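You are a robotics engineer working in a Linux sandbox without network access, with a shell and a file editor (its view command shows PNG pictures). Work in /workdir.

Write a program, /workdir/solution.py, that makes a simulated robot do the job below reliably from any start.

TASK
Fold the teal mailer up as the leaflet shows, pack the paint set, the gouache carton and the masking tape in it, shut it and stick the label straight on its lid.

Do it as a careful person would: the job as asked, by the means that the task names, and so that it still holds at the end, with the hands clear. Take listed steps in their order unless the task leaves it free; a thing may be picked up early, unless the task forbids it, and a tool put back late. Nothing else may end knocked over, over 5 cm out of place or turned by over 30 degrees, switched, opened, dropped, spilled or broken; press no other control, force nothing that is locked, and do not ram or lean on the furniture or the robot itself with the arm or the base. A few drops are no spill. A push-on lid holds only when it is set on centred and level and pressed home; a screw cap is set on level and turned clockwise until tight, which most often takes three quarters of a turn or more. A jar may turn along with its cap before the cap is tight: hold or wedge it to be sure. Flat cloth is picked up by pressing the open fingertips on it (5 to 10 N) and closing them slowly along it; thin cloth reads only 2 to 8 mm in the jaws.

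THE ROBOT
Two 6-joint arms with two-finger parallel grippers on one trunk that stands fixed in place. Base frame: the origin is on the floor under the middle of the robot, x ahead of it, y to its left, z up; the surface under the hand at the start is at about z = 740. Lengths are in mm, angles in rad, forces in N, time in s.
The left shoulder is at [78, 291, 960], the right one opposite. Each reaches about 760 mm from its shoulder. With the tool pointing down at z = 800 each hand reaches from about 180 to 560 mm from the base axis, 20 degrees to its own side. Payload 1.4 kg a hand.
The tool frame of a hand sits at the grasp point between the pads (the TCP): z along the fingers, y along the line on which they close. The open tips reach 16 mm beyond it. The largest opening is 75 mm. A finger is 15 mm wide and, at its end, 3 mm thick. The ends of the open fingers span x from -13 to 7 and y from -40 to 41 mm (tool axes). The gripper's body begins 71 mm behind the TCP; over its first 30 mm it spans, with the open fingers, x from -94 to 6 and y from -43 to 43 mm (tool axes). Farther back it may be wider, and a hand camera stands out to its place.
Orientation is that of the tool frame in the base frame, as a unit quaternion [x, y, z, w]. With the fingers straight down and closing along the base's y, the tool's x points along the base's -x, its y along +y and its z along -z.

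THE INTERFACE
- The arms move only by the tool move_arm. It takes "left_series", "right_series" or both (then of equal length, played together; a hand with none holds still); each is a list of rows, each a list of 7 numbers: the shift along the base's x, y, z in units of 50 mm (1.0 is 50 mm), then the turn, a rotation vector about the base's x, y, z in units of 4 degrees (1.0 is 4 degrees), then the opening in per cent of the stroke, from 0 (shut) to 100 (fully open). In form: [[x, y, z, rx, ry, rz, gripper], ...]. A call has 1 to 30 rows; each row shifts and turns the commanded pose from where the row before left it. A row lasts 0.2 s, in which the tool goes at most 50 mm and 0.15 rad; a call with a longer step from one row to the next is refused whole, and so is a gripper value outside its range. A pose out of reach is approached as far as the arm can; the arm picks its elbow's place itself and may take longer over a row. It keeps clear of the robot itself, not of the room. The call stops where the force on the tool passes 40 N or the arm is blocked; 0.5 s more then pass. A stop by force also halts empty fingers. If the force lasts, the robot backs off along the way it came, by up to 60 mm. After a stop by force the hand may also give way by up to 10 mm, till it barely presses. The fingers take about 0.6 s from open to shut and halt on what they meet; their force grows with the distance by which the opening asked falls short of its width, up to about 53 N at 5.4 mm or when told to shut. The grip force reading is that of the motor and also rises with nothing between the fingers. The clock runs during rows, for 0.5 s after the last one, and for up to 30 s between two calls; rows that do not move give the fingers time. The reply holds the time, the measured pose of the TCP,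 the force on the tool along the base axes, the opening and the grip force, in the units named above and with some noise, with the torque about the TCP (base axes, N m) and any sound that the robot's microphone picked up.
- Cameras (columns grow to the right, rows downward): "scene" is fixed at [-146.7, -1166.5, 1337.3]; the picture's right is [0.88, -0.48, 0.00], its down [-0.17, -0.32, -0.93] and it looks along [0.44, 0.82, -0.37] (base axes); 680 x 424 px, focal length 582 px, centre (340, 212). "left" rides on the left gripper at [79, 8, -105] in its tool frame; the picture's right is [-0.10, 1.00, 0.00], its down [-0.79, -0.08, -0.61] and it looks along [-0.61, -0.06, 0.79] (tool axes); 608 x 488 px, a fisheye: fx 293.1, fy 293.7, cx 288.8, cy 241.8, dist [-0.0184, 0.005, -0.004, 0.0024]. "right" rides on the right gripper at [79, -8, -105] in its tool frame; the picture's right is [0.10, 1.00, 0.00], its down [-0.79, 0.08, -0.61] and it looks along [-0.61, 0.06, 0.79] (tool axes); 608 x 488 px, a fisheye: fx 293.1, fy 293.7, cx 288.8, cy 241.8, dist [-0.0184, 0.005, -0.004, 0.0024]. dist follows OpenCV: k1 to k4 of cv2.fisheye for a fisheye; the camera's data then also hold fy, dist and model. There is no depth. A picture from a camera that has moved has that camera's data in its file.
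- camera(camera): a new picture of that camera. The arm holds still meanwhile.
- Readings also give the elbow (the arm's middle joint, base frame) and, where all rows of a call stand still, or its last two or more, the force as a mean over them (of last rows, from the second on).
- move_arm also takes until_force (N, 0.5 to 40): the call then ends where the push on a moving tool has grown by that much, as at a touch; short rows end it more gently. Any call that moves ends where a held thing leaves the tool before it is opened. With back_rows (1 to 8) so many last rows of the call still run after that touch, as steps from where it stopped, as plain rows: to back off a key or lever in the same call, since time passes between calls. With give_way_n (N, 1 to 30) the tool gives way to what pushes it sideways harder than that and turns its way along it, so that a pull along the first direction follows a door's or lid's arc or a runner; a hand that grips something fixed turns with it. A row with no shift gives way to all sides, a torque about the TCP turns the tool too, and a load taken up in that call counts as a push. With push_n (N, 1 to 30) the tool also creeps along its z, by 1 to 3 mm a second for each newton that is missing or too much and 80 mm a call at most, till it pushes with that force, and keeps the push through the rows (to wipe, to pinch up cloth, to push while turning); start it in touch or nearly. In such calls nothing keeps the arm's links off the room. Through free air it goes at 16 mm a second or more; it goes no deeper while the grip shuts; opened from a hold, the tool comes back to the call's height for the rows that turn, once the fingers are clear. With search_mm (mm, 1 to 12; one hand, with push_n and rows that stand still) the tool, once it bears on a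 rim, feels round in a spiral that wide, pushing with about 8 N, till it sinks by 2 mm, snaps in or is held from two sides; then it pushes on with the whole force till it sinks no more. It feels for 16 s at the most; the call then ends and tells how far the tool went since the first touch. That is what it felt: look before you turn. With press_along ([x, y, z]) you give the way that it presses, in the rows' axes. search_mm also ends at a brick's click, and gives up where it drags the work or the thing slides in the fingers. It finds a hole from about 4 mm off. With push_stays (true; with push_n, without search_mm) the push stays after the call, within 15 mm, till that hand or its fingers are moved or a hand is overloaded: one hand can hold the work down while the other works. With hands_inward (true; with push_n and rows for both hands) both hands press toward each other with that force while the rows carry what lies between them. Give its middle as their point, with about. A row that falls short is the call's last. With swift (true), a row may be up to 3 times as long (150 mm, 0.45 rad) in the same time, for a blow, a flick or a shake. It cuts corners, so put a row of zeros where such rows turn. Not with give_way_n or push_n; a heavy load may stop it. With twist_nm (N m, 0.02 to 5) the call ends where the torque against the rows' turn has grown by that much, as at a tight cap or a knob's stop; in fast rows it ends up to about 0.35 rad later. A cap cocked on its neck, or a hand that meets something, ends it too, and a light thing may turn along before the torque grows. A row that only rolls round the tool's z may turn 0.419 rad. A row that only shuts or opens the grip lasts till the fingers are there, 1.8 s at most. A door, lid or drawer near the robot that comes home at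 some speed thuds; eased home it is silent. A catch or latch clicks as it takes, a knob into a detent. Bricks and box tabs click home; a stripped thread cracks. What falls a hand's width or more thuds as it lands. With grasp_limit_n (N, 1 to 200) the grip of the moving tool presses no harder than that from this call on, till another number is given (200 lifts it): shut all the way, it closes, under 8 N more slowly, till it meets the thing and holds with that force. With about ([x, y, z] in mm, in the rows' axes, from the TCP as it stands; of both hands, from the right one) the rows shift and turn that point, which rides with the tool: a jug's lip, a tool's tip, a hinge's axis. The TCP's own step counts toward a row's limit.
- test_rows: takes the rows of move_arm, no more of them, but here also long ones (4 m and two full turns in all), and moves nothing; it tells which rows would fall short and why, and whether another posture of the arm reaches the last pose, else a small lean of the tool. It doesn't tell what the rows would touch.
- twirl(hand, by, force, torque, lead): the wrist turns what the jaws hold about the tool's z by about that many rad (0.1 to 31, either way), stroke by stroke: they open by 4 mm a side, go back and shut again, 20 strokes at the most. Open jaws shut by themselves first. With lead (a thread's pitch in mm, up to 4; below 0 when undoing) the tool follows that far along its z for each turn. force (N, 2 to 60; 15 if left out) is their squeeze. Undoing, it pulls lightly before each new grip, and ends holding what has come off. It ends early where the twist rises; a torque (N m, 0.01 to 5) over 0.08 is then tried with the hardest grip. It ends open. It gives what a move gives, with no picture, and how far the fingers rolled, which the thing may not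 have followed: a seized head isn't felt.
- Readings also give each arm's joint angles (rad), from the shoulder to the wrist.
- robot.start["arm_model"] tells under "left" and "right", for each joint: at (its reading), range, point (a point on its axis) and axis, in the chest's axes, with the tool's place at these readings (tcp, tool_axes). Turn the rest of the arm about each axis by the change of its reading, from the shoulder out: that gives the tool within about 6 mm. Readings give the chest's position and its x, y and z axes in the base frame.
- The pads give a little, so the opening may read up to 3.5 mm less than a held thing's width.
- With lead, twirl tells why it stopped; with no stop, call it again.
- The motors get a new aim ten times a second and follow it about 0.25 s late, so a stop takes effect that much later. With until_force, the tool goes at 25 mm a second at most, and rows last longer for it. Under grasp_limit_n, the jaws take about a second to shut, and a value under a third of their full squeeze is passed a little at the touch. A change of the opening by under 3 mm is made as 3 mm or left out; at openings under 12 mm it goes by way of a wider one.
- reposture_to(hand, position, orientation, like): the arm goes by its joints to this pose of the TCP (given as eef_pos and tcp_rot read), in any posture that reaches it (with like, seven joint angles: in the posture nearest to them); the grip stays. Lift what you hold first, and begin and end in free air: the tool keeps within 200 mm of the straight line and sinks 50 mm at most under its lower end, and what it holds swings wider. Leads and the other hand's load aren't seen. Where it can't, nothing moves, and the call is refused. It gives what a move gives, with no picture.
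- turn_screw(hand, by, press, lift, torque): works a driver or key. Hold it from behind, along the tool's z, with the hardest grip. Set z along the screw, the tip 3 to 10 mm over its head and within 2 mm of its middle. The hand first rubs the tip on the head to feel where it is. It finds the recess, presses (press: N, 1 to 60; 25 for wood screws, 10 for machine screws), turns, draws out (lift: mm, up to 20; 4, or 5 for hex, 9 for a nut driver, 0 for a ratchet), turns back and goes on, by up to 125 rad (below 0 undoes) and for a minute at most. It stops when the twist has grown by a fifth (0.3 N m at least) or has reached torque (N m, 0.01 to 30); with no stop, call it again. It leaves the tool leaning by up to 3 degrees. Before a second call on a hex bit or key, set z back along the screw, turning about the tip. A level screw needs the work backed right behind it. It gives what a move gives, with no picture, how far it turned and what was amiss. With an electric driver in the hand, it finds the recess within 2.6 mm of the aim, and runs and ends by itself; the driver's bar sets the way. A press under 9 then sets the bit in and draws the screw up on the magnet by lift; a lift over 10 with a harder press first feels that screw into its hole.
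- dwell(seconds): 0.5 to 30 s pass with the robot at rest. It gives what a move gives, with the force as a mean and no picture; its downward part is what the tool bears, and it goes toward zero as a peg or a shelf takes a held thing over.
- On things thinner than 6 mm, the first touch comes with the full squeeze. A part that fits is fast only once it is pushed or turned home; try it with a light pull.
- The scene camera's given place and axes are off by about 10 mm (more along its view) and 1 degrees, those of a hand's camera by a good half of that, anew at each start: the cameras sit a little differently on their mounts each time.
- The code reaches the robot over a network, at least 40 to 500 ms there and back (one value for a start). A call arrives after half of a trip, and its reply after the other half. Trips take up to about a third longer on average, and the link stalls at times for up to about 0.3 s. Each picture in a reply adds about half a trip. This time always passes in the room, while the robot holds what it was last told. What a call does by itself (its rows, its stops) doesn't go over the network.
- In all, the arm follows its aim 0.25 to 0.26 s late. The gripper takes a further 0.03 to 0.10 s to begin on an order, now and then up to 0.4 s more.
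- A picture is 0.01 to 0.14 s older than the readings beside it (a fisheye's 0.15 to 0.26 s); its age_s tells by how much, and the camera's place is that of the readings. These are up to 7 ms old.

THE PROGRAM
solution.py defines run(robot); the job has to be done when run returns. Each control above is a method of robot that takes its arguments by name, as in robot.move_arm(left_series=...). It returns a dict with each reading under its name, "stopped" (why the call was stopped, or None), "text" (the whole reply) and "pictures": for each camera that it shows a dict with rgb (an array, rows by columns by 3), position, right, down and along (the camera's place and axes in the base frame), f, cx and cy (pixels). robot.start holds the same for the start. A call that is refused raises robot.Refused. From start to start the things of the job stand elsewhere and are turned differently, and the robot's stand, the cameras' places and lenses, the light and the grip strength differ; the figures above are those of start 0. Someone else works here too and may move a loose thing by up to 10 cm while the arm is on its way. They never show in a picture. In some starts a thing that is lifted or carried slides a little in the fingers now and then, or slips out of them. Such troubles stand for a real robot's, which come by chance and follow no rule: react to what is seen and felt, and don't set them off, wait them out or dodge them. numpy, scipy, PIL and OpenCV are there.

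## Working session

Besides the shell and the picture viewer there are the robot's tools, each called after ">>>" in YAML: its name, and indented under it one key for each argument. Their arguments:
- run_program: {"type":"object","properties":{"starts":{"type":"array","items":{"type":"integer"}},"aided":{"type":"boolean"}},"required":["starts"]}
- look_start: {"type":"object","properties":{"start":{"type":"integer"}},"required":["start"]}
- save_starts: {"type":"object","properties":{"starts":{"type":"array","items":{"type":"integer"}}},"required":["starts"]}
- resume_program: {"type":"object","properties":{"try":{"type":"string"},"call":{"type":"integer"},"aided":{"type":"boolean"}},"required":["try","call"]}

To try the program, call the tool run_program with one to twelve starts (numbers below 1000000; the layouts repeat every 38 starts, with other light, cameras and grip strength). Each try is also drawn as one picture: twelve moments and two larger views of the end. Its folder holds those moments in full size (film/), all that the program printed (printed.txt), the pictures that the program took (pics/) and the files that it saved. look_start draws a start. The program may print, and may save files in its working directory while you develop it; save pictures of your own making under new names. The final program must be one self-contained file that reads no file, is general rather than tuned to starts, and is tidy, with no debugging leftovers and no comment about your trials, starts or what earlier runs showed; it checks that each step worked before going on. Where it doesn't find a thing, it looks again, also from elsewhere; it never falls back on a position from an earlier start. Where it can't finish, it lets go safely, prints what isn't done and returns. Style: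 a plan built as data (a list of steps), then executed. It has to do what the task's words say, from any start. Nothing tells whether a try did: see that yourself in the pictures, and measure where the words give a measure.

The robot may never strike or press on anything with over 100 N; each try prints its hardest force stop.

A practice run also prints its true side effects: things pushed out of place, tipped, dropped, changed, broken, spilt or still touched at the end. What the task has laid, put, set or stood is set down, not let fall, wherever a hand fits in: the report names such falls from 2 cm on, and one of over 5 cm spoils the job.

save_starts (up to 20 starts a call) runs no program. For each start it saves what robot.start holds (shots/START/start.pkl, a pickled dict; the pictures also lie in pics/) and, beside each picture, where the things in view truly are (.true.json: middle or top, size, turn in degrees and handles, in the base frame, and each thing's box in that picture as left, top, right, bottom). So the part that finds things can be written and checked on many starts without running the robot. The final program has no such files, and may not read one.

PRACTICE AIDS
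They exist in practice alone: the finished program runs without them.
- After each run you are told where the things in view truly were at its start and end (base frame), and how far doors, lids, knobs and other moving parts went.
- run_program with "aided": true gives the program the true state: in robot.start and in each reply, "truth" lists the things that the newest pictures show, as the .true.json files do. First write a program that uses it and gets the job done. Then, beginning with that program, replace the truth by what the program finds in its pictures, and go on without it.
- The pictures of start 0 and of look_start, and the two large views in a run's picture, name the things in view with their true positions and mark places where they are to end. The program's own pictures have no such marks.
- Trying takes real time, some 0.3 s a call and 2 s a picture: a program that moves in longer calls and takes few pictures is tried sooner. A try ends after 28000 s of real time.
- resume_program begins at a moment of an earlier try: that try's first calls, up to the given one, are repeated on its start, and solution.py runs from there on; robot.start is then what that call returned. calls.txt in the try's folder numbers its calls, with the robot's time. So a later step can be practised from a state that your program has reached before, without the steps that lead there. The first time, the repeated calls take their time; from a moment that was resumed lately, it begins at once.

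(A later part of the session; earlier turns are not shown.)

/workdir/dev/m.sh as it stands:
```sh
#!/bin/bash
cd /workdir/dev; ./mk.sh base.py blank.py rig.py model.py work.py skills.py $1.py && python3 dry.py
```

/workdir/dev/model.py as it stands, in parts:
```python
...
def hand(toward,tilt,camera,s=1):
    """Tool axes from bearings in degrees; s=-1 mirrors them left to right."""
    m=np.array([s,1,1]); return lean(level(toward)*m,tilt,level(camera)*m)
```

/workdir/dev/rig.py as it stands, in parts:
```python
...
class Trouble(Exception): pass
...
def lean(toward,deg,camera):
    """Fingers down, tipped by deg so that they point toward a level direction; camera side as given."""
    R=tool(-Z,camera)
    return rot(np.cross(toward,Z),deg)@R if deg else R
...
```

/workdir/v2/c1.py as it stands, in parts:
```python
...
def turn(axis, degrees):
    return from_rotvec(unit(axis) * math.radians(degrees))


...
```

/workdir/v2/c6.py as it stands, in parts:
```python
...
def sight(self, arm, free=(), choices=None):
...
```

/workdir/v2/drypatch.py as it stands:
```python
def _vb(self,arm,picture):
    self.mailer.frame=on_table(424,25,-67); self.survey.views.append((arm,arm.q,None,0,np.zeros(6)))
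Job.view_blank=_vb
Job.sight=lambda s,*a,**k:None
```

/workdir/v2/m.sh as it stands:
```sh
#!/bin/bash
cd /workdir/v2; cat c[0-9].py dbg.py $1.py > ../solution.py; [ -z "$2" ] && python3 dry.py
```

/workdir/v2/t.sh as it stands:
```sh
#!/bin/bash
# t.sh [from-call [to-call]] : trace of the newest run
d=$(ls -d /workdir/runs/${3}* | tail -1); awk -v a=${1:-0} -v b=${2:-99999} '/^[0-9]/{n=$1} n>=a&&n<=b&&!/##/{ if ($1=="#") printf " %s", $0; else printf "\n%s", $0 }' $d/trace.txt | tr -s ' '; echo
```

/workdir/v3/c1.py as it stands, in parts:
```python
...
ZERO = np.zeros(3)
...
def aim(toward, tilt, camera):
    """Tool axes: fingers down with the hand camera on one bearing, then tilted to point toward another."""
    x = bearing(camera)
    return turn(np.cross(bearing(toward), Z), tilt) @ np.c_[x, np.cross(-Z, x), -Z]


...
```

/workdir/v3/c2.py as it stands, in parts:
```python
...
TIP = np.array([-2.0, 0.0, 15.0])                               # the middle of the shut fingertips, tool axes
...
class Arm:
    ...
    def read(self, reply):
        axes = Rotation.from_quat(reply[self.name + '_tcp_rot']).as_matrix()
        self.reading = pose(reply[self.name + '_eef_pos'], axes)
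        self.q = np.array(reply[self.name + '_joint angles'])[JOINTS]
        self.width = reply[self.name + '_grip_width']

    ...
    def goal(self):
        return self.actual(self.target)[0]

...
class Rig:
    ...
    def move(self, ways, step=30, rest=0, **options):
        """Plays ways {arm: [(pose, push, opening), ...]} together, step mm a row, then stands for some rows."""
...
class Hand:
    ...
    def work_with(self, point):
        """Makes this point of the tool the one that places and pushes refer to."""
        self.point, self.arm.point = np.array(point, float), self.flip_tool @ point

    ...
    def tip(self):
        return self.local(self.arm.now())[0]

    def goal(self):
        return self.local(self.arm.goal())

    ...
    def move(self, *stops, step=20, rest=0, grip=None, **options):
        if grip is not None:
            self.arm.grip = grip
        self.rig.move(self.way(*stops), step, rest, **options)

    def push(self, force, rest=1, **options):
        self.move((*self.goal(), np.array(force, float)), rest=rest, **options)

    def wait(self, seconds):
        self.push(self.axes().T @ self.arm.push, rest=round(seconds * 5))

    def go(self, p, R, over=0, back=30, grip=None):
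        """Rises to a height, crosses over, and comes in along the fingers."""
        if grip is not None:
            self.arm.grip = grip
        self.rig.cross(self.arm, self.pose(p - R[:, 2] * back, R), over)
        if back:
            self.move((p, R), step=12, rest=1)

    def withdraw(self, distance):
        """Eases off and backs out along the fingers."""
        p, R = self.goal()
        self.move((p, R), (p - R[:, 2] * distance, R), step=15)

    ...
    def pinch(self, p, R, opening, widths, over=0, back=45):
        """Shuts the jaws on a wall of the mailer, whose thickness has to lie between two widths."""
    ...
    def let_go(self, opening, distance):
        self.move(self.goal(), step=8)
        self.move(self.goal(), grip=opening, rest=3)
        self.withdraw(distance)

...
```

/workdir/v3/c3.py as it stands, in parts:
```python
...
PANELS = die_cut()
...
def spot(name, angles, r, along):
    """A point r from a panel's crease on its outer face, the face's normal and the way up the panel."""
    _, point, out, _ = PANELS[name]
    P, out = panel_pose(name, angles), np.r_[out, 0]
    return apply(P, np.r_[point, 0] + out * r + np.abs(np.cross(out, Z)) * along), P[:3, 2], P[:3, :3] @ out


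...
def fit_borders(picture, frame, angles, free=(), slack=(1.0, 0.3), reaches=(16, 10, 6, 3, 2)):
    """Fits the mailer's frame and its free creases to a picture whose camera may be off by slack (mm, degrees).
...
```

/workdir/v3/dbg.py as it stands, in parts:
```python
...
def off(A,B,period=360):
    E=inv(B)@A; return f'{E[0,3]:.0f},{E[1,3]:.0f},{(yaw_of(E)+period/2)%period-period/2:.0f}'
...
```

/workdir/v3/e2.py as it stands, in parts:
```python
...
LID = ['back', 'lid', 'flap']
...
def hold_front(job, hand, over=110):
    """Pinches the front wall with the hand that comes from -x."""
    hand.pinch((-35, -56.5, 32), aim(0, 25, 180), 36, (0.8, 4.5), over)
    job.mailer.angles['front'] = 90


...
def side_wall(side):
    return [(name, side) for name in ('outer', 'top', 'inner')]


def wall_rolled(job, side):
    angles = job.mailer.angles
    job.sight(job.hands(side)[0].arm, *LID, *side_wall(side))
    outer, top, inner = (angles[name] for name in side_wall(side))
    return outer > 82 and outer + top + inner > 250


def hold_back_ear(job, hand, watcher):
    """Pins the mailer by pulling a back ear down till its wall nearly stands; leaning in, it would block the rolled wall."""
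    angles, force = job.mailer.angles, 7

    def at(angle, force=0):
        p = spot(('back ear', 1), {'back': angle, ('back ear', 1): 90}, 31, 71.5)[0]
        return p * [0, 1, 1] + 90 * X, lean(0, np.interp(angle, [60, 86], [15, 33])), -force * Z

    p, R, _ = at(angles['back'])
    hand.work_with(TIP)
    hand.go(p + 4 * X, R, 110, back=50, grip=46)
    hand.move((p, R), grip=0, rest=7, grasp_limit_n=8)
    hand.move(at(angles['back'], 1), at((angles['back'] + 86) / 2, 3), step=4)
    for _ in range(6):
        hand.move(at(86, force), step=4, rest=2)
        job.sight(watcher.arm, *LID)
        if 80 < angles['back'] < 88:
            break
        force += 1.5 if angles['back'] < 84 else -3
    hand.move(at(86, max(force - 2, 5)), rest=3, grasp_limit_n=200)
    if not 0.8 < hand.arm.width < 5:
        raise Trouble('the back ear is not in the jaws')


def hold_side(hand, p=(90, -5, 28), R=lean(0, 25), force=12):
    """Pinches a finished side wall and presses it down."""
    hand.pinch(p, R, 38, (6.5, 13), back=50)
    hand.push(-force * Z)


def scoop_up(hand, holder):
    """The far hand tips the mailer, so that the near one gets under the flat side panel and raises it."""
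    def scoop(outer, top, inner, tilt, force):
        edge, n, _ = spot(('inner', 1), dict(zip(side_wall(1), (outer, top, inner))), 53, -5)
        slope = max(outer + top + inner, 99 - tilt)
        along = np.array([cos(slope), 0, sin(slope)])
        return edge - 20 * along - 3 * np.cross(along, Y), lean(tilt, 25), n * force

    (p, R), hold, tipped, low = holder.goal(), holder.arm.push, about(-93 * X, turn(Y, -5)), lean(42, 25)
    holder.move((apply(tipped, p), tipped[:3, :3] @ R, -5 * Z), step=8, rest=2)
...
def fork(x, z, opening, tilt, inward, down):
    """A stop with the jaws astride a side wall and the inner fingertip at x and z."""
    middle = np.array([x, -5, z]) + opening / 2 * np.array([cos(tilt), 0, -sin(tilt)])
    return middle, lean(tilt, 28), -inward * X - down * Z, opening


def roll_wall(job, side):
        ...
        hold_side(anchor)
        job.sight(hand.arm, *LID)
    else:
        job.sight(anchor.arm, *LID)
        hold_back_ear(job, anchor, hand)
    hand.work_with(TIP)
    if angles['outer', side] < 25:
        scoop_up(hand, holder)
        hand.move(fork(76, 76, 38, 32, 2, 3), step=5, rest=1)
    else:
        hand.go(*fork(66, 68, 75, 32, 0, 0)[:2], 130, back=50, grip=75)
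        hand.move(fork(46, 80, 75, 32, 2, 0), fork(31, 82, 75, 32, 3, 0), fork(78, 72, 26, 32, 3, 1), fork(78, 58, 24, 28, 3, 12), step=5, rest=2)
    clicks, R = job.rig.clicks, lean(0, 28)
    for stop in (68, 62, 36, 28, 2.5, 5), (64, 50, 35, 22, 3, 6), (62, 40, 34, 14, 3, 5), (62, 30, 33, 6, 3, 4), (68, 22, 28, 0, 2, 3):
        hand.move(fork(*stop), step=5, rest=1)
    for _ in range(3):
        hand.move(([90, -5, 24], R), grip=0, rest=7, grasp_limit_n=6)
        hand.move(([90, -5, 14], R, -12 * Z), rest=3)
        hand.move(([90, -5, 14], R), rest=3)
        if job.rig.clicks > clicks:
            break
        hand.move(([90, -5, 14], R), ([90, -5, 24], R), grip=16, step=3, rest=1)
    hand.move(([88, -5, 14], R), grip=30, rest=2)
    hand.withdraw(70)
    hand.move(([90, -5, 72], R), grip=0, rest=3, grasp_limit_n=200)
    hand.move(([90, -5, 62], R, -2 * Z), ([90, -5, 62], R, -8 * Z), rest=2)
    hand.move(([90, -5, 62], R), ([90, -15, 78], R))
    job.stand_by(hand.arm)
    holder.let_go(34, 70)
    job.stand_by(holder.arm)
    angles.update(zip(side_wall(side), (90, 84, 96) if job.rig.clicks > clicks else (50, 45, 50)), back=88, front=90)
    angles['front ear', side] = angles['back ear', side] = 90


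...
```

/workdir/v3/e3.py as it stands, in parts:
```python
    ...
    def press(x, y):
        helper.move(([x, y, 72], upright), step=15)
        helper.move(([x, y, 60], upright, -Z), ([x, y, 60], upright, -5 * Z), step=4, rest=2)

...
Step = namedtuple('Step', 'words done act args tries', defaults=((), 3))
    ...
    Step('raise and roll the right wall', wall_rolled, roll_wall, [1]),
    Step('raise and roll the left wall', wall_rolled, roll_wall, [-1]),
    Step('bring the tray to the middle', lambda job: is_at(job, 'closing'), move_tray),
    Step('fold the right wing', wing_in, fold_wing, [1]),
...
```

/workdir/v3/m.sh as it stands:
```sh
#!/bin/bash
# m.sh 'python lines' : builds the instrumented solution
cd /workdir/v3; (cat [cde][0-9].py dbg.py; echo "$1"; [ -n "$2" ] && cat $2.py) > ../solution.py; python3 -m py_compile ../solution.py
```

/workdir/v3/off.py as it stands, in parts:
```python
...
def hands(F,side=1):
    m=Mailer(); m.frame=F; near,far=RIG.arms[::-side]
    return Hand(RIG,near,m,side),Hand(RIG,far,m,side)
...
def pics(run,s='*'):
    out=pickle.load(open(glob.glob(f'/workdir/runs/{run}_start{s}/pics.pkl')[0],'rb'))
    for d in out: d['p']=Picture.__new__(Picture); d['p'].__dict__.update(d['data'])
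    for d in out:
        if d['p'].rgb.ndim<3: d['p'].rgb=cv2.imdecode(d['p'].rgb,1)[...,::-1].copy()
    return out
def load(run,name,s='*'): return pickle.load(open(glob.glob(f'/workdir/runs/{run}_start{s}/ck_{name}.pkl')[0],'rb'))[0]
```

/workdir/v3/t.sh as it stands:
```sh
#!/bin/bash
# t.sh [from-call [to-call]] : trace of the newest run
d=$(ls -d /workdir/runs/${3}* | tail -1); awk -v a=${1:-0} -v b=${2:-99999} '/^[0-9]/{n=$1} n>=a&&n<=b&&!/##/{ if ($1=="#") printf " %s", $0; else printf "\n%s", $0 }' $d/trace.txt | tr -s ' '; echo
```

```bash
cd /workdir/v3 && python3 - <<'E'
s=open('e2.py').read()
a=s.index('def hold_back_ear'); b=s.index('def hold_side')
s=s[:a]+'''def hold_back_ear(job, hand, watcher):
    """Pins the mailer with the fingertips on its base and a back ear between them.

    The ear is gripped at the height that holds the back wall just short of upright: only then can a side wall roll over.
    """
    angles = job.mailer.angles

    def pulling(angle, force=0):
        p = spot(('back ear', 1), {'back': angle, ('back ear', 1): 90}, 31, 71.5)[0]
        return p * [0, 1, 1] + 90 * X, lean(0, np.interp(angle, [60, 90], [10, 24])), -force * Z

    p, R, _ = pulling(angles['back'])
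    hand.work_with(TIP)
    hand.go(p + 4 * X, R, 110, back=50, grip=46)
    hand.move((p, R), grip=0, rest=7, grasp_limit_n=8)
    hand.move(pulling(angles['back'], 1), pulling((angles['back'] + 90) / 2, 5), pulling(90, 12), step=4, rest=1)
    seat, R = np.array([90, 27, 6.0]), lean(0, 17)
    for _ in range(4):
        hand.move((*hand.goal(), -3 * Z))
        hand.move((*hand.goal(), -3 * Z), grip=14, rest=3)
        hand.move((seat, R, -4 * Z), step=4, rest=2)
        job.sight(watcher.arm, *LID)
        short, seat[2] = 86 - angles['back'], hand.tip()[2]
        aimed = wanted = seat + Z * max(short, 0) * 0.55
        for _ in range(3):
            hand.move((aimed, R), rest=1)
            aimed = aimed + (wanted - hand.tip()) * Z
            if abs(hand.tip()[2] - wanted[2]) < 0.7:
                break
        hand.move(hand.goal(), grip=0, rest=4, grasp_limit_n=200)
        if not 0.8 < hand.arm.width < 5:
            raise Trouble('the back ear is not in the jaws')
        hand.move((seat, turn(X, short) @ R, -13 * Z), step=4, rest=1)
        job.sight(watcher.arm, *LID)
        if 82.5 < angles['back'] < 89.5:
            break


'''+s[b:]
a=s.index("        hand.move(fork(76, 76, 38"); b=s.index("    hand.withdraw(70)\n    hand.move(([90, -5, 72]")
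s=s[:a]+'''        hand.move(fork(70, 80, 45, 36, 2, 1), step=5, rest=1)
    else:
        hand.go(*fork(66, 68, 75, 32, 0, 0)[:2], 130, back=50, grip=75)
        hand.move(fork(46, 80, 75, 32, 2, 0), fork(31, 82, 75, 32, 3, 0), step=5, rest=2)
    clicks, R = job.rig.clicks, lean(0, 28)
    for stop in ((58, 68, 53, 32, 2.5, 2), (52, 58, 48, 24, 3, 3), (53, 45, 43, 14, 3, 4),
                 (57, 33, 38, 6, 3, 4), (63, 22, 32, 2, 3, 4), (68, 13, 30, 0, 2, 3)):
        hand.move(fork(*stop), step=5, rest=1)
    hand.move(([90, -5, 13], R, -2 * Z), grip=0, rest=5, grasp_limit_n=200)
    hand.move(([88, -5, 13], R), grip=36, rest=2)
'''+s[b:]
s=s.replace("grip=0, rest=3, grasp_limit_n=200)\n    hand.move(([90, -5, 62], R, -2","grip=0, rest=3)\n    hand.move(([90, -5, 62], R, -2")
s=s.replace("""    hand.pinch((-35, -56.5, 32), aim(0, 25, 180), 36, (0.8, 4.5), over)
    job.mailer.angles['front'] = 90""","""    hand.pinch((-35, -58, 32), turn(X, 3) @ aim(0, 25, 180), 36, (0.8, 4.5), over)
    job.mailer.angles['front'] = 87""")
open('e2.py','w').write(s)
E
./m.sh 'GIVE_UP=1;STOP=15'
```

```text
(no output)
```

>>> resume_program:
  try: "128_start11"
  call: 251
  aided: true

```text
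start 11: the program ran to its end; ended at 637 s after 41 calls; force stops 0; side effects: none; picture: runs/133_start11/film.png
truly, at the start (base frame, mm): teal mailer middle [424.0, 25.0, 741.0], turned -67.0 degrees; paint set middle [518.0, 330.0, 750.0], turned 20.0 degrees; teal mailer inside top [428.0, 27.0, 743.0], turned -67.0 degrees; gouache carton middle [405.0, 340.0, 751.0], turned 161.0 degrees; masking tape middle [441.0, 507.0, 749.0], turned 161.0 degrees; label middle [473.0, -305.0, 815.0], turned -85.0 degrees; teal mailer left inner wall middle [353.0, 193.0, 741.0], turned to 0.0 degrees (shut 90.0, open 0.0); sienna watercolour pan middle [393.0, -558.0, 752.0], turned -91.0 degrees; teal mailer left wall top middle [365.0, 165.0, 741.0], turned to 0.0 degrees (shut 90.0, open 0.0); teal mailer left outer wall middle [377.0, 136.0, 741.0], turned to -0.0 degrees (shut 90.0, open 0.0); lime watercolour pan middle [457.0, -557.0, 752.0], turned -84.0 degrees; rose watercolour pan middle [393.0, -603.0, 752.0], turned -90.0 degrees; teal mailer left front ear middle [303.0, 98.0, 741.0], turned to -0.0 degrees (shut 90.0, open 0.0); label feeder middle [523.0, -301.0, 777.0], turned -85.0 degrees; teal mailer left back ear middle [455.0, 163.0, 741.0], turned to 0.0 degrees (shut 90.0, open 0.0); grey watercolour pan middle [457.0, -605.0, 752.0], turned -93.0 degrees
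truly, at the end (base frame, mm): teal mailer middle [402.0, 77.0, 741.0], turned -94.0 degrees; paint set middle [402.0, 382.0, 772.0], turned -17.0 degrees; teal mailer inside top [406.0, 77.0, 743.0], turned -94.0 degrees; gouache carton middle [398.0, 379.0, 751.0], turned 164.0 degrees; masking tape middle [441.0, 507.0, 749.0], turned 161.0 degrees; label middle [473.0, -305.0, 815.0], turned -85.0 degrees; teal mailer right lid wing middle [475.0, -31.0, 848.0], turned to 0.0 degrees (shut 90.0, open 0.0); teal mailer left lid wing middle [490.0, 173.0, 848.0], turned to -0.3 degrees (shut 90.0, open 0.0); teal mailer right wall top middle [395.0, -13.0, 798.0], turned to 69.7 degrees (shut 90.0, open 0.0); teal mailer left front ear middle [376.0, 168.0, 768.0], turned to 91.3 degrees (shut 90.0, open 0.0); teal mailer right outer wall middle [395.0, -16.0, 769.0], turned to 89.8 degrees (shut 90.0, open 0.0); teal mailer right inner wall middle [395.0, -9.0, 772.0], turned to 108.0 degrees (shut 90.0, open 0.0); teal mailer left inner wall middle [415.0, 259.0, 743.0], turned to -0.0 degrees (shut 90.0, open 0.0); teal mailer left wall top middle [413.0, 228.0, 742.0], turned to -0.0 degrees (shut 90.0, open 0.0); teal mailer right front ear middle [363.0, -11.0, 768.0], turned to 89.5 degrees (shut 90.0, open 0.0); teal mailer right back ear middle [428.0, -15.0, 769.0], turned to 89.5 degrees (shut 90.0, open 0.0)
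truly, parts that move: teal mailer left inner wall turns from 90 (shut) to 0 (open) degrees: 0 at the start, 0 to 0 on the way, -0 at the end; teal mailer left wall top turns from 90 (shut) to 0 (open) degrees: 0 at the start, 0 to 0 on the way, -0 at the end; teal mailer left outer wall turns from 90 (shut) to 0 (open) degrees: -0 at the start, -0 to 4.3 on the way, 0.8 at the end; teal mailer left front ear turns from 90 (shut) to 0 (open) degrees: -0 at the start, -0 to 91.5 on the way, 91.3 at the end; teal mailer left back ear turns from 90 (shut) to 0 (open) degrees: 0 at the start, 0 to 98.8 on the way, 95.1 at the end; teal mailer right front ear turns from 90 (shut) to 0 (open) degrees: 91.5 at the start, 89.5 to 91.5 on the way, 89.5 at the end; teal mailer right inner wall turns from 90 (shut) to 0 (open) degrees: -0 at the start, -0 to 109.6 on the way, 108 at the end; teal mailer right wall top turns from 90 (shut) to 0 (open) degrees: -0 at the start, -0 to 99.4 on the way, 69.7 at the end
resume 128_start11 9.0 0.0
9@251 FAILED raise and roll the right wall
END 292 t637 Ol=1 FEl=91 BEl=95 FEr=90 fr=90 ba=88 Or=90 li=-22 BEr=90 Tr=70 Ir=108 fl=-1 @=(402,77,741,-94,0) paint=-304,-21,77,z32,t0 gouac=-301,-25,78,z11,t0 maski=-432,9,75,z9,t0 label=376,97,9,z75,t0
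```

```bash
cd /workdir/v3 && ./t.sh 251 400 133 | cut -c1-170
```

```text
254 L -93,28,80 e1,-0,1 w46 | 
255 L -93,38,30 e1,0,0 w46 | 
256 L -90,40,31 e0,2,1 w11 !BEl | BEl=94 @=(408,74,742,-89,0)
257 L -87,27,20 e3,1,3 f0,0,-12 w3 !BEl,Wl,li | FEl=91 BEl=90 ba=90 li=-25 @=(409,74,742,-88,0)
258 L -89,26,18 e1,0,2 f0,0,-3 w2 !BEl,li,Wl | 
259 L -89,24,17 e1,-2,1 f0,0,-3 w14 | ba=77 li=-22 @=(409,74,741,-88,0)
260 L -91,19,8 e-1,-8,2 f0,0,-4 w14 | # SEE 1,1,-1 li=-18/-22 fl=2/-1
262 L -90,24,13 e-0,-3,-2 w14 !li,Wl | 
263 L -89,26,16 e1,-1,-0 w14 | 
264 L -89,30,15 e1,3,1 w14 !li,Wl,BEl | 
265 L -89,31,16 e1,4,2 w2 !BEl,li,Wl | @=(409,71,741,-89,0)
266 L -86,31,13 e4,4,5 f0,0,-13 w2 !BEl,Wl,li | ba=88 @=(409,71,742,-88,0) # SEE 0,2,-1 li=-18/-22
268 L -91,30,13 e2,3,4 f0,0,-5 w2 !BEl,Wl,li | Ol=4 BEl=89 @=(409,72,748,-88,4)
269 R 237,-13,30 e3,0,1 w0 | 
270 R 224,-4,17 e2,1,1 w0 | @=(410,72,748,-88,4)
271 R 204,-2,9 e8,3,-1 w0 | Or=-1
272 L -87,30,14 e5,3,5 f1,0,-13 w2 !BEl,Wl,li R 202,-2,11 e6,3,-1 f-0,-0,1 w0 | Ol=1 BEl=90 Or=7 Tr=4 Ir=3 @=(410,71,742,-88,0)
273 R 84,-5,92 e3,-0,-2 f-2,-0,-1 w0 | BEl=96 FEr=91 Or=90 Tr=8 Ir=6 @=(401,78,742,-94,0)
274 R 82,-3,77 e-7,2,10 f-2,-0,-1 w45 | BEl=98 Tr=31 Ir=13 @=(397,80,741,-96,0)
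275 R 72,-2,63 e-8,3,9 f-3,-0,-2 w53 | Tr=59 @=(397,81,741,-96,0)
276 R 64,-4,55 e-10,1,7 f-3,0,-3 w50 | Tr=80 Ir=11 @=(397,81,742,-96,0)
277 R 67,-7,40 e-7,-2,0 f-3,0,-4 w42 !Or,Tr | BEl=99 Tr=99 Ir=23 @=(396,81,741,-97,0)
278 R 67,-7,36 e-9,-2,5 f-3,0,-4 w37 !Tr,Ir,Or | Ir=34 @=(396,82,741,-97,0)
279 R 69,-6,26 e-10,-1,5 f-3,0,-4 w32 !Or,Tr,Ir | FEr=90 Ir=51
280 R 72,-3,19 e-11,2,6 f-2,-0,-3 w29 !Tr,Ir,Or | Ir=59
281 R 85,6,20 e-5,11,7 f0,0,-2 w9 !FEr,Tr,Or | BEl=95 Tr=70 Ir=110 @=(401,77,742,-94,0)
282 R 86,1,20 e-2,6,7 w36 | Ir=109
283 R 88,-36,74 e-0,2,-0 w36 | ba=89
284 R 91,-4,74 e1,1,2 w0 | 
285 R 113,-33,32 e23,-28,-30 f0,0,-8 w0 | Ir=108
286 R 92,-15,79 e2,0,1 w0 | 
287 R 189,-30,200 e4,-1,-2 w0 | 
288 L -92,28,11 e1,1,3 w2 !BEl,li,Wl | 
289 L -91,30,12 e1,3,3 w34 !li,Wl | ba=88 @=(402,77,741,-94,0)
290 L -93,-7,68 e-0,-1,-2 w34 | 
291 L -187,-23,200 e-1,-2,-1 w0 | # SEE 0,-1,-0 Tr=41/70 Ir=48/108 t1.3
```

```bash
cd /workdir/v3 && python3 - <<'E'
s=open('e2.py').read()
s=s.replace("np.array([90, 27, 6.0]), lean(0, 17)","np.array([90, 25, 6.0]), lean(0, 18)").replace("turn(X, short) @ R, -13 * Z)","turn(X, short) @ R, -24 * Z)")
s=s.replace("np.interp(angle, [60, 90], [10, 24])","np.interp(angle, [60, 90], [12, 28])")
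s=s.replace("""    hand.move(([90, -5, 13], R, -2 * Z), grip=0, rest=5, grasp_limit_n=200)
    hand.move(([88, -5, 13], R), grip=36, rest=2)
    hand.withdraw(70)
    hand.move(([90, -5, 72], R), grip=0, rest=3)
    hand.move(([90, -5, 62], R, -2 * Z), ([90, -5, 62], R, -8 * Z), rest=2)
    hand.move(([90, -5, 62], R), ([90, -15, 78], R))
""","""    hand.move(([90, -5, 19], R), grip=0, rest=7, grasp_limit_n=12)
    hand.move(([90, -5, 10], R, -20 * Z), rest=3)
    hand.let_go(34, 70)
""").replace("(63, 22, 32, 2, 3, 4), (68, 13, 30, 0, 2, 3))","(63, 22, 32, 2, 3, 4), (68, 17, 30, 0, 2, 3))")
s=s.replace("""    outer, top, inner = (angles[name] for name in side_wall(side))
    return outer > 82 and outer + top + inner > 250
""","""    return angles['outer', side] > 82
""").replace("""    angles = job.mailer.angles
    job.sight(job.hands(side)[0].arm, *LID, *side_wall(side))
    return angles[""","""    job.sight(job.hands(side)[0].arm, *LID, ('outer', side))
    return job.mailer.angles[""")
s=s.replace("""    clicks, R = job.rig.clicks, lean(0, 28)
""","""    job.rig.clicks, R = 0, lean(0, 28)
""").replace("""(90, 84, 96) if job.rig.clicks > clicks else (50, 45, 50)), back=88, front=90)
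    angles['front ear', side] = angles['back ear', side] = 90
""","""(90, 80, 100)), back=88, front=89)
    angles['front ear', side] = angles['back ear', side] = 90


def press_wall(job, side):
    \"\"\"Presses on a rolled wall, the fingertips' long side across it, till its tabs click.\"\"\"
    hand, _ = job.hands(side)
    hand.press((88, -5, 60), aim(0, 0, 345), -20 * Z, 130)
    hand.wait(1)
    hand.withdraw(40)
""")
open('e2.py','w').write(s)
s=open('e3.py').read()
s=s.replace("""    Step('raise and roll the left wall', wall_rolled, roll_wall, [-1]),
""","""    Step('click the right wall home', lambda job, side: job.rig.clicks > 0, press_wall, [1]),
    Step('raise and roll the left wall', wall_rolled, roll_wall, [-1]),
    Step('click the left wall home', lambda job, side: job.rig.clicks > 0, press_wall, [-1]),
""")
open('e3.py','w').write(s)
E
cat dry.py drypatch.py; ./m.sh 'GIVE_UP=1;STOP=17'
```

```text
"""Kinematic dry run of ../solution.py on a layout"""
import sys,os,pickle,json,glob,numpy as np
S=int(sys.argv[1]); src=open('/workdir/solution.py').read(); ns={'__name__':'solx','S':S}
os.makedirs(f'/tmp/dry/{S}',exist_ok=True); os.chdir(f'/tmp/dry/{S}')
exec(compile(src,'/workdir/solution.py','exec'),ns); ns['DRY']=True
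Rot=ns['Rotation']; st=pickle.load(open(f'/workdir/shots/{S}/start.pkl','rb')); st.pop('truth',None)
ns['TRUE']={t['name']:t for c in ('scene','left','right') for t in json.load(open(f'/workdir/shots/{S}/pics/000_{c}.true.json'))['things']}
def callers():
    f,out=sys._getframe(),{}
    while f: out.setdefault(f.f_code.co_name,f.f_locals); f=f.f_back
    return out
class Mock:
    start=st; t=0; held={}
    def bind(s,job): s.g=job.rig
    def reply(s):
        r=dict(time=round(s.t,1),stopped=None,text='',truth=[],pictures=st['pictures']); C=callers(); r['text']='click'*('roll_wall' in C)
        for a in s.g.arms:
            h=a.name; q=a.target+a.bend*(1 if 'peel_label' in C else ns['FLEX']/(1+ns['FLEX'])); T=a.nominal(q)[0]
            r[h+'_eef_pos']=T[:3,3]; r[h+'_tcp_rot']=Rot.from_matrix(T[:3,:3]).as_quat(); r[h+'_joint angles']=np.insert(q,2,0)
            if a.grip>0: s.held[h]=0
            elif 'pinch' in C and C['pinch']['self'].arm is a and 'go' not in C: s.held[h]=np.mean(C['pinch']['widths'])
            elif 'pick' in C and h=='left': s.held[h]=C['pick']['thing'].size[1]-1
            elif 'hold_back_ear' in C: s.held[h]=2.5
            r[h+'_grip_width']=max(a.grip,s.held.get(h,0)); r[h+'_force']=[0,0,0]; r[h+'_grip_force']=0; r[h+'_ft_torque']=[0,0,0]
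        return r
    def move_arm(s,left_series=None,right_series=None,**kw):
        s.t+=.7+.2*len(left_series or right_series); return s.reply()
    def camera(s,camera): return s.reply()
    class Refused(Exception): pass
    def reposture_to(s,**k): return s.reply()
    def dwell(s,seconds): return s.reply()
exec(open('/workdir/v3/drypatch.py').read(),ns)
ns['run'](Mock())
def _cal(job):
    job.mailer.frame=tframe(TRUE['teal mailer']); job.calibrated=True
    for t in [*job.goods.values(),job.label]: t.frame=shifted(tframe(TRUE[t.name]),Z*75*(t is job.label))
PLAN[0]=PLAN[0]._replace(act=_cal)
Mailer.locate=lambda *a:True
def spy(*a): return True
def find_thing(*a): return np.eye(4) if hasattr(JOB,'stuck') else None
def _stick(job): stick_label(job); job.stuck=True
PLAN[-1]=PLAN[-1]._replace(act=_stick)
_room=Room.__init__
def _r(s,pictures,loose,feeder):
    fs=[f for f in sorted(glob.glob('/workdir/runs/*/ck_2.0.pkl')) if int(f.split('/')[-2].split('start')[1])%38==S]
    if fs:
        j=pickle.load(open(fs[-1],'rb'))[0]; s.__dict__.update(j.room.__dict__); JOB.mailer.frame=j.mailer.frame; JOB.label.frame=j.label.frame
        for n in j.goods: JOB.goods[n].frame=j.goods[n].frame
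    elif os.path.exists(f'/workdir/runs/126_start{S}'):
        P=[]
        for d in pickle.load(open(f'/workdir/runs/126_start{S}/pics.pkl','rb'))[-6:]: P.append(Picture.__new__(Picture)); P[-1].__dict__.update(d['data'])
        _room(s,P,loose,feeder)
    else: s.edge=200; s.clear=Clearance((FLOOR_PLAN[...,0]>640)|covered_by(feeder))
Room.__init__=_r
```

```bash
cd /workdir/v3 && timeout 550 python3 dry.py 11 | cut -c1-200; grep 'GAP\|JOI\|BODY\|TROU' /tmp/dry/11/trace.txt | cut -c1-140 | tail
```

```text
0@0 1@0 2@13x2 3@37 4@49 5@80 6@115 7@128 8@147 9@166 10@228x0 11@228 12@258x0 13@258 14@270 15@294 16@318 END 340 t670  
```

>>> resume_program:
  try: "128_start11"
  call: 251
  aided: true

```text
start 11: the program ran to its end; ended at 646 s after 40 calls; force stops 0; side effects: none; picture: runs/134_start11/film.png
truly, at the start (base frame, mm): teal mailer middle [424.0, 25.0, 741.0], turned -67.0 degrees; paint set middle [518.0, 330.0, 750.0], turned 20.0 degrees; teal mailer inside top [428.0, 27.0, 743.0], turned -67.0 degrees; gouache carton middle [405.0, 340.0, 751.0], turned 161.0 degrees; masking tape middle [441.0, 507.0, 749.0], turned 161.0 degrees; label middle [473.0, -305.0, 815.0], turned -85.0 degrees; teal mailer left inner wall middle [353.0, 193.0, 741.0], turned to 0.0 degrees (shut 90.0, open 0.0); sienna watercolour pan middle [393.0, -558.0, 752.0], turned -91.0 degrees; teal mailer left wall top middle [365.0, 165.0, 741.0], turned to 0.0 degrees (shut 90.0, open 0.0); teal mailer left outer wall middle [377.0, 136.0, 741.0], turned to -0.0 degrees (shut 90.0, open 0.0); lime watercolour pan middle [457.0, -557.0, 752.0], turned -84.0 degrees; rose watercolour pan middle [393.0, -603.0, 752.0], turned -90.0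 degrees; teal mailer left front ear middle [303.0, 98.0, 741.0], turned to -0.0 degrees (shut 90.0, open 0.0); label feeder middle [523.0, -301.0, 777.0], turned -85.0 degrees; teal mailer left back ear middle [455.0, 163.0, 741.0], turned to 0.0 degrees (shut 90.0, open 0.0); grey watercolour pan middle [457.0, -605.0, 752.0], turned -93.0 degrees
truly, at the end (base frame, mm): teal mailer middle [408.0, 73.0, 741.0], turned -88.0 degrees; paint set middle [402.0, 382.0, 772.0], turned -17.0 degrees; teal mailer inside top [412.0, 73.0, 743.0], turned -88.0 degrees; gouache carton middle [398.0, 379.0, 751.0], turned 164.0 degrees; masking tape middle [441.0, 507.0, 749.0], turned 161.0 degrees; label middle [473.0, -305.0, 815.0], turned -85.0 degrees; teal mailer right inner wall middle [411.0, -29.0, 802.0], turned to 65.2 degrees (shut 90.0, open 0.0); teal mailer right wall top middle [412.0, -54.0, 788.0], turned to 40.4 degrees (shut 90.0, open 0.0); teal mailer left lid wing middle [505.0, 178.0, 842.0], turned to -0.3 degrees (shut 90.0, open 0.0); teal mailer right lid wing middle [511.0, -26.0, 842.0], turned to 0.0 degrees (shut 90.0, open 0.0); teal mailer left front ear middle [374.0, 161.0, 768.0], turned to 91.4 degrees (shut 90.0, open 0.0); teal mailer right outer wall middle [411.0, -37.0, 763.0], turned to 51.6 degrees (shut 90.0, open 0.0); teal mailer left inner wall middle [403.0, 255.0, 742.0], turned to -0.0 degrees (shut 90.0, open 0.0); teal mailer right front ear middle [379.0, -18.0, 768.0], turned to 89.6 degrees (shut 90.0, open 0.0); teal mailer left back ear middle [443.0, 164.0, 772.0], turned to 90.2 degrees (shut 90.0, open 0.0); teal mailer left wall top middle [404.0, 225.0, 742.0], turned to -0.0 degrees (shut 90.0, open 0.0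)
truly, parts that move: teal mailer left inner wall turns from 90 (shut) to 0 (open) degrees: 0 at the start, 0 to 0 on the way, -0 at the end; teal mailer left wall top turns from 90 (shut) to 0 (open) degrees: 0 at the start, 0 to 0 on the way, -0 at the end; teal mailer left outer wall turns from 90 (shut) to 0 (open) degrees: -0 at the start, -0 to 4.4 on the way, 0.6 at the end; teal mailer left front ear turns from 90 (shut) to 0 (open) degrees: -0 at the start, -0 to 91.5 on the way, 91.4 at the end; teal mailer left back ear turns from 90 (shut) to 0 (open) degrees: 0 at the start, 0 to 95.3 on the way, 90.2 at the end; teal mailer right front ear turns from 90 (shut) to 0 (open) degrees: 91.5 at the start, 89.6 to 91.5 on the way, 89.6 at the end; teal mailer right inner wall turns from 90 (shut) to 0 (open) degrees: -0 at the start, -0 to 110.8 on the way, 65.2 at the end; teal mailer right wall top turns from 90 (shut) to 0 (open) degrees: -0 at the start, -0 to 71 on the way, 40.4 at the end
resume 128_start11 9.0 0.0
9@251 FAILED raise and roll the right wall
END 291 t645 Ol=1 FEl=91 BEl=90 FEr=90 fr=90 ba=77 Or=52 li=-21 BEr=89 Tr=40 Ir=65 fl=-1 @=(408,73,741,-88,0) paint=-309,5,71,z32,t0 gouac=-306,1,72,z11,t0 maski=-433,48,69,z9,t0 label=380,52,3,z75,t0
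```

```bash
cd /workdir/v3 && ./t.sh 251 400 134 | cut -c1-150
```

```text
254 L -93,27,79 e1,-0,0 w46 | 
255 L -94,36,29 e0,-1,-1 w46 | 
256 L -90,40,30 e-0,3,0 w2 !BEl | FEl=91 BEl=90 ba=59 @=(408,75,742,-89,0)
257 L -87,26,17 e3,0,1 f0,0,-12 w3 !BEl,Wl,li | ba=92 li=-22 @=(409,74,742,-88,0)
258 L -89,24,17 e1,-2,1 f0,0,-3 w2 !BEl,li,Wl | BEl=89 @=(408,74,742,-88,0)
259 L -89,23,16 e1,-2,-0 f0,0,-3 w14 !BEl | ba=77 @=(408,74,741,-88,0)
260 L -92,19,8 e-2,-6,2 f0,0,-4 w14 | # SEE 0,2,-0 li=-18/-22
262 L -92,23,12 e-2,-2,-3 w14 | 
263 L -90,24,16 e0,-1,-1 w14 | 
264 L -89,29,17 e1,4,1 w14 !BEl | 
265 L -89,28,16 e1,3,1 w2 !BEl | BEl=90 @=(408,73,741,-88,0)
266 L -86,25,8 e4,0,0 f0,0,-24 w2 !Wl,li,BEl | ba=91 @=(408,73,742,-88,0) # SEE 1,2,-0 ba=88/91 li=-17/-22
268 L -90,27,11 e2,2,3 f0,0,-5 w2 !BEl,Wl,li | Ol=4 @=(408,73,749,-88,4)
269 R 237,-13,31 e3,0,1 w0 | 
270 R 223,-4,17 e1,1,1 w0 | 
271 R 201,-1,11 e5,4,1 w0 | 
272 L -87,23,8 e5,-2,-1 f1,-0,-24 w2 !BEl,Wl,li R 199,-1,12 e3,4,1 f-0,0,1 w0 | Ol=1 ba=92 Or=6 Tr=3 Ir=3 @=(408,73,743,-88,1)
273 R 86,-2,93 e5,3,-1 f-2,0,-1 w0 | Or=90 Tr=11 Ir=8
274 R 82,-1,76 e-6,4,9 f-2,0,-1 w45 | Tr=39 Ir=13
275 R 76,-1,61 e-5,4,7 f-3,0,-2 w53 | Tr=65 @=(408,73,742,-88,1)
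276 R 72,-1,54 e-2,4,6 f-3,0,-3 w50 | Tr=69 Ir=26 @=(408,73,742,-88,0)
277 R 73,-1,45 e-1,4,6 f-3,0,-4 w41 | Tr=70 Ir=48 @=(408,73,741,-88,0)
278 R 74,-1,34 e-2,4,3 f-3,0,-4 w38 !Or,Tr | Ir=67 @=(408,73,742,-88,0)
279 R 76,-2,24 e-3,3,2 f-3,0,-4 w32 !Or,Tr,FEr | Tr=71 Ir=80 @=(408,73,741,-88,0)
280 R 79,-2,19 e-4,3,2 f-2,0,-3 w28 !Or,Tr,FEr | Ir=87 @=(408,73,742,-88,0)
281 R 90,-2,19 e-0,3,-0 w9 !Or,Ir,Tr | FEr=90 Tr=69 Ir=111
282 R 88,-2,22 e-2,3,12 f0,0,-20 w9 !Or,Tr,FEr | @=(408,73,741,-88,0)
283 R 90,-2,19 e-0,3,9 w9 !Or,Ir,Tr | 
284 R 89,-2,20 e-1,3,10 w34 | Or=89 Tr=63 Ir=101 @=(408,73,742,-88,0)
285 R 93,-35,73 e3,2,1 w34 | Or=58 BEr=89 Tr=42 Ir=69
286 R 186,-28,204 e2,3,3 w0 | 
287 L -91,26,11 e0,1,3 w2 !BEl,li,Wl | ba=91 @=(408,73,742,-88,1)
288 L -91,27,11 e0,2,3 w34 | ba=77 li=-21 Ir=65 @=(408,73,741,-88,0)
289 L -89,-8,70 e2,1,1 w34 | 
290 L -186,-20,200 e-0,0,-2 w0 | Or=52 Tr=40 # SEE 2,1,-0 Tr=80/40 Ir=100/65
```

```bash
cd /workdir/v3 && cat off.py | head -40; python3 - <<'E'
import pickle
P=pickle.load(open('/workdir/runs/134_start11/pics.pkl','rb'))
for n,t in P[-1]['things'].items():
    if 'wing' in n or n in('lid','back wall','teal mailer','tuck flap','inside'): print(t)
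E
```

```text
import glob,pickle,json,sys,time,os
os.makedirs('/tmp/dry',exist_ok=True); os.chdir('/tmp/dry')
for _f in sorted(glob.glob('/workdir/v3/[cde][0-9].py'))+['/workdir/v3/dbg.py']: exec(compile(open(_f).read(),_f,'exec'))
def start(s): return pickle.load(open(f'/workdir/shots/{s}/start.pkl','rb'))
def truth(s):
    T={}
    for c in ('scene','left','right'):
        for t in json.load(open(f'/workdir/shots/{s}/pics/000_{c}.true.json'))['things']: T[t['name']]=t
    return T
def sheet(ims,n,fn='/tmp/m.png'):
    H=max(i.shape[0] for i in ims); W=max(i.shape[1] for i in ims)
    ims=[cv2.copyMakeBorder(np.ascontiguousarray(i),0,H-i.shape[0],0,W-i.shape[1],0) for i in ims]
    while len(ims)%n: ims.append(ims[0]*0)
    cv2.imwrite(fn,np.vstack([np.hstack(ims[i:i+n]) for i in range(0,len(ims),n)])[...,::-1])
import itertools
ST=start(13); RIG=Rig(type('R',(),{'start':ST}))
def hands(F,side=1):
    m=Mailer(); m.frame=F; near,far=RIG.arms[::-side]
    return Hand(RIG,near,m,side),Hand(RIG,far,m,side)
def st(h,p,R,f=(0,0,0),pt=TIP,w=0,q=None):
    """margin, balls, guard, body gap, tool pose in the (mirrored) mailer frame, q"""
    a=h.arm; h.work_with(pt); T=h.pose(np.array(p,float),R); q,e=a.solve(T,a.rest if q is None else q)
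    qc=q+a.point_jacobian(q).T@(h.axes()@np.array(f,float))*(1+FLEX)/STIFFNESS
    m=-e/100 if e>1 else min(min((x-a.limits[0]).min(),(a.limits[1]-x).min(),x[2]-.45) for x in (q,qc))
    B=balls(a,qc); body=np.where(B[:,2]-B[:,3]<860,B[:,0]-B[:,3]-168,99).min()
    return dict(m=m,B=balls(a,q),G=guard(a,qc),body=body,T=pose(np.array(p,float)-R@pt,R),q=q,w=w)
def cl(s,A,skip=25):
    c=clear(s['T'],s['w'],A,skip,99); return min([(v,k) for k,v in c.items()]+[(99,'')])
def path(h,stops):
    """stops: (angles,p,R,f,pt,w)"""
    out=[]; q=None
    for A,*x in stops: s=st(h,*x,q=q); q=s['q']; s['A']=A; out.append(s)
    return out
def report(P,skip=25): return dict(m=round(min(s['m'] for s in P),2),body=round(min(s['body'] for s in P)),cl=[cl(s,s['A'],skip) for s in P])
def pair(s,P): return min(apart(s['T'],s['w'],x['T'],x['w']) for x in P),min(gap(s['G'],x['G']) for x in P)
def search(cases,p,f,tilts=(0,15,30,45,55),towards=range(0,360,20),cams=range(0,360,45),n=6,pt=TIP,w=0,skip=25):
    """cases: (hand, path of the other hand)"""
    out=[]
    for tilt in tilts:
        for to in (towards if tilt else [0]):
{'name': 'teal mailer', 'centre': [408.0, 73.0, 741.0], 'size': [186.0, 113.0, 3.0], 'yaw': -88.0, 'tilt': 0, 'foot_top_z': [740.0, 743.0]}
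{'name': 'teal mailer inside', 'top': [412.0, 73.0, 743.0], 'size': [142.0, 86.0], 'yaw': -88.0}
{'name': 'teal mailer left lid wing', 'centre': [505.0, 178.0, 842.0], 'handles': [[511.0, 196.0, 852.0]], 'moves': 'turns', 'axis': [0.56, 0.02, 0.83], 'pivot': [504.0, 158.0, 839.0], 'now': -0.3, 'shut_open': [90.0, 0.0]}
{'name': 'teal mailer back wall', 'centre': [471.0, 75.0, 769.0], 'moves': 'turns', 'axis': [0.03, -1.0, 0.0], 'pivot': [465.0, 75.0, 741.0], 'now': 77.4, 'shut_open': [90.0, 0.0]}
{'name': 'teal mailer lid', 'centre': [507.0, 76.0, 841.0], 'moves': 'turns', 'axis': [0.03, -1.0, 0.0], 'pivot': [477.0, 75.0, 795.0], 'now': -21.4, 'shut_open': [90.0, 0.0]}
{'name': 'teal mailer right lid wing', 'centre': [511.0, -26.0, 842.0], 'handles': [[518.0, -44.0, 852.0]], 'moves': 'turns', 'axis': [-0.56, -0.02, -0.83], 'pivot': [509.0, -6.0, 839.0], 'now': 0.0, 'shut_open': [90.0, 0.0]}
{'name': 'teal mailer tuck flap', 'centre': [574.0, 77.0, 887.0], 'handles': [[586.0, 77.0, 898.0]], 'moves': 'turns', 'axis': [0.01, -1.0, 0.0], 'pivot': [557.0, 77.0, 870.0], 'now': -1.4, 'shut_open': [90.0, 0.0]}
```

```bash
cd /workdir/v3 && tail -14 off.py; cat > /tmp/b1.py <<'E'
exec(open('/workdir/v3/off.py').read())
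for run in ('128','131','132','133','134'):
    for d in pics(run,11):
        if d['call']<198: continue
        A={**dict.fromkeys(PANELS,0.),**d['A']}; p=d['pic']
        free=['back','lid','flap']
        F,B,T=fit_borders(p,d['frame'],A,free,reaches=(6,3,2))
        F2,C,T2=fit_borders(p,d['frame'],A,free+[('back ear',1),('back ear',-1),'front'],reaches=(6,3,2))
        print(run,d['call'],d['arm'][0],f"ba {A['back']:.0f}",*[f"{B[n]-A[n]:.1f}" for n in free],'|',*[f"{C[n]-A[n]:.1f}" for n in free+['front']])
E
python3 /tmp/b1.py 2>&1 | tail -50
```

```text
                    if s['m']<.08: break
                r=np.min(r,0)
                if r[0]>=.08: out.append((min(r[1]+10,r[2],r[3],c[0]+8,40)+10*min(r[0],.5),(to,tilt,(to+cam)%360),r.round(2).tolist(),c))
    for x in sorted(out,key=lambda x:-x[0])[:n]: print(round(x[0]),x[1],'m%.2f body%.0f gap%.0f guard%.0f'%tuple(x[2]),x[3])
def face(name,A,x,r,off=-3):
    """a point off the outer face of a panel (flat coordinates) and its normal"""
    P=panel_pose(name,A); return apply(P,[x,r,off]),P[:3,2]
def pics(run,s='*'):
    out=pickle.load(open(glob.glob(f'/workdir/runs/{run}_start{s}/pics.pkl')[0],'rb'))
    for d in out: d['p']=Picture.__new__(Picture); d['p'].__dict__.update(d['data'])
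    for d in out:
        if d['p'].rgb.ndim<3: d['p'].rgb=cv2.imdecode(d['p'].rgb,1)[...,::-1].copy()
    return out
def load(run,name,s='*'): return pickle.load(open(glob.glob(f'/workdir/runs/{run}_start{s}/ck_{name}.pkl')[0],'rb'))[0]
Traceback (most recent call last):
  File "/tmp/b1.py", line 5, in <module>
    A={**dict.fromkeys(PANELS,0.),**d['A']}; p=d['pic']
                                               ~^^^^^^^
KeyError: 'pic'
```

```bash
cd /workdir/v3 && sed -i "s/d\['pic'\]/d['p']/" /tmp/b1.py; python3 /tmp/b1.py 2>&1 | tail -50
```

```text
128 215 r ba 67 -1.2 2.4 3.3 | -0.7 2.3 2.9 -1.6
128 220 r ba 67 -0.2 1.3 3.2 | 0.3 1.2 2.6 -1.5
128 233 r ba 59 -0.1 1.2 2.6 | 0.7 0.6 2.7 -1.6
128 234 l ba 59 -0.5 1.1 2.5 | -0.4 1.2 2.1 -0.6
128 239 l ba 59 0.3 -0.1 2.8 | 0.6 -0.4 2.5 -0.7
128 252 l ba 58 0.1 -0.1 3.2 | 0.4 -0.3 3.2 -0.6
128 253 r ba 58 -0.7 1.8 3.3 | -0.0 1.4 3.4 -1.5
128 254 l ba 58 0.1 -0.0 3.1 | 0.4 -0.2 3.0 -0.6
128 261 r ba 92 -2.9 4.1 -1.9 | -2.7 4.2 -1.9 -1.1
128 289 r ba 78 -2.1 2.4 3.3 | -1.9 2.5 4.2 -1.6
128 290 l ba 78 -0.5 0.5 3.2 | -0.2 0.4 3.1 -0.6
128 297 r ba 92 -3.3 4.1 -1.3 | -2.8 4.0 -1.5 -1.6
128 322 r ba 78 -2.4 3.5 1.0 | -2.0 3.5 1.0 -1.6
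131 252 r ba 58 -0.8 2.2 2.3 | -0.2 1.9 2.2 -1.5
131 253 l ba 58 0.1 -0.1 3.1 | 0.4 -0.3 3.0 -0.6
131 259 r ba 78 -2.3 3.1 2.0 | -1.9 3.3 1.7 -1.4
131 261 r ba 89 -2.4 3.2 -1.1 | -2.1 3.3 -1.1 -1.2
131 263 r ba 92 -2.9 4.1 -1.7 | -3.0 4.6 -2.0 -1.2
131 265 r ba 92 -3.1 4.3 -1.9 | -2.9 4.5 -2.0 -1.2
131 267 r ba 92 -3.0 4.3 -2.0 | -3.1 4.7 -2.2 -1.2
131 269 r ba 92 -3.0 4.2 -1.9 | -3.1 4.8 -2.1 -1.1
131 305 r ba 78 -2.5 3.3 1.3 | -2.2 3.3 1.3 -1.7
131 306 l ba 78 -1.1 1.5 3.4 | -0.8 1.4 3.5 -0.6
131 312 r ba 92 -3.9 5.3 -2.2 | -3.6 5.3 -2.6 -1.5
131 314 r ba 92 -3.7 4.9 -2.0 | -3.4 5.0 -2.6 -1.5
131 316 r ba 92 -3.4 4.5 -2.0 | -3.2 4.8 -2.6 -1.5
131 318 r ba 92 -3.6 4.7 -2.2 | -3.3 4.9 -2.6 -1.4
131 320 r ba 92 -3.6 4.8 -2.0 | -3.4 5.0 -2.5 -1.5
131 322 r ba 92 -3.2 4.1 -1.7 | -3.1 4.5 -2.3 -1.5
131 354 r ba 78 -1.8 3.4 0.5 | -1.2 3.0 0.6 -1.6
132 252 r ba 58 -0.8 2.2 2.3 | -0.2 1.9 2.2 -1.5
132 253 l ba 58 0.1 -0.1 3.0 | 0.4 -0.2 2.9 -0.6
132 259 r ba 92 -2.7 3.7 -1.7 | -3.0 4.6 -2.1 -1.1
132 261 r ba 92 -2.9 4.0 -1.7 | -3.3 5.0 -2.2 -1.2
132 263 r ba 92 -2.8 4.4 -1.9 | -3.2 5.7 -2.5 -1.9
132 265 r ba 90 -8.2 14.1 3.0 | -4.7 10.9 1.8 -3.4
132 301 r ba 78 -1.8 3.1 1.3 | -1.4 2.9 1.4 -1.4
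132 302 l ba 78 -0.9 1.1 3.5 | -0.6 1.0 3.4 -0.5
132 308 r ba 90 -2.5 4.0 -2.6 | -2.3 4.1 -2.8 -1.1
132 343 r ba 78 -1.6 2.9 0.1 | -1.0 2.5 -0.1 -1.6
133 252 r ba 58 -0.8 2.2 2.3 | -0.2 1.9 2.2 -1.5
133 253 l ba 58 0.1 -0.1 3.0 | 0.4 -0.2 3.0 -0.6
133 261 r ba 77 -2.8 3.9 2.7 | -2.7 4.4 2.4 -1.4
133 267 r ba 88 -3.2 4.3 -0.4 | -3.7 5.7 -1.1 -1.2
133 292 r ba 88 -2.1 2.4 0.0 | 1.6 -1.6 3.1 -17.8
134 252 r ba 58 -0.8 2.2 2.3 | -0.2 1.9 2.2 -1.5
134 253 l ba 58 0.1 -0.1 3.1 | 0.4 -0.3 3.0 -0.6
134 261 r ba 77 -2.8 4.0 2.0 | -2.7 4.7 1.7 -1.5
134 267 r ba 91 -3.4 4.9 -1.7 | -3.8 6.0 -2.1 -1.2
134 291 r ba 77 -2.5 3.3 2.1 | -2.3 3.3 2.3 -1.6
```

```bash
cd /workdir/v3 && python3 - <<'E'
s=open('e2.py').read()
a=s.index("    def pulling(angle"); b=s.index('def hold_side')
s=s[:a]+'''    def pulling(angle, force=0):
        p = spot(('back ear', 1), {'back': angle, ('back ear', 1): 90}, 31, 71.5)[0]
        return p * [0, 1, 1] + 90 * X, lean(0, np.interp(angle, [60, 90], [15, 32])), -force * Z

    def wall():
        job.sight(watcher.arm, *LID)
        return angles['back']

    p, R, _ = pulling(angles['back'])
    hand.work_with(TIP)
    hand.go(p + 4 * X, R, 110, back=50, grip=46)
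    hand.move((p, R), grip=0, rest=7, grasp_limit_n=10)
    hand.move(pulling(angles['back'], 1), pulling((angles['back'] + 90) / 2, 5), pulling(90, 14), step=4, rest=1)
    wanted, seat, R = wall() - 5.5, np.array([90, 25, 6.0]), lean(0, 19)
    for _ in range(4):
        hand.push(-3 * Z)
        hand.push(-3 * Z, grip=14, rest=3)
        hand.move((seat, R, -4 * Z), step=4, rest=2)
        short, seat[2] = wanted - wall(), hand.tip()[2]
        aimed = height = seat[2] + 0.55 * max(short, 0)
        for _ in range(4):
            hand.move(([*seat[:2], aimed], R), rest=1)
            if hand.tip()[2] > height - 0.8:
                break
            aimed += 0.6 * (height - hand.tip()[2])
        hand.push(ZERO, grip=0, rest=4, grasp_limit_n=200)
        if not 0.8 < hand.arm.width < 5:
            raise Trouble('the back ear is not in the jaws')
        hand.move((seat, turn(X, short) @ R, -22 * Z), step=4, rest=1)
        if abs(wall() - wanted) < 3:
            break


'''+s[b:]
s=s.replace("""    The ear is gripped at the height that holds the back wall just short of upright: only then can a side wall roll over.
""","""    A side wall rolls over only while the back wall is just short of upright. So the ear is first pulled down to its stop,
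    and then gripped anew at such a height that the fingertips land a little before the ear would.
""")
open('e2.py','w').write(s)
E
./m.sh 'GIVE_UP=2;STOP=17'
```

```text
(no output)
```

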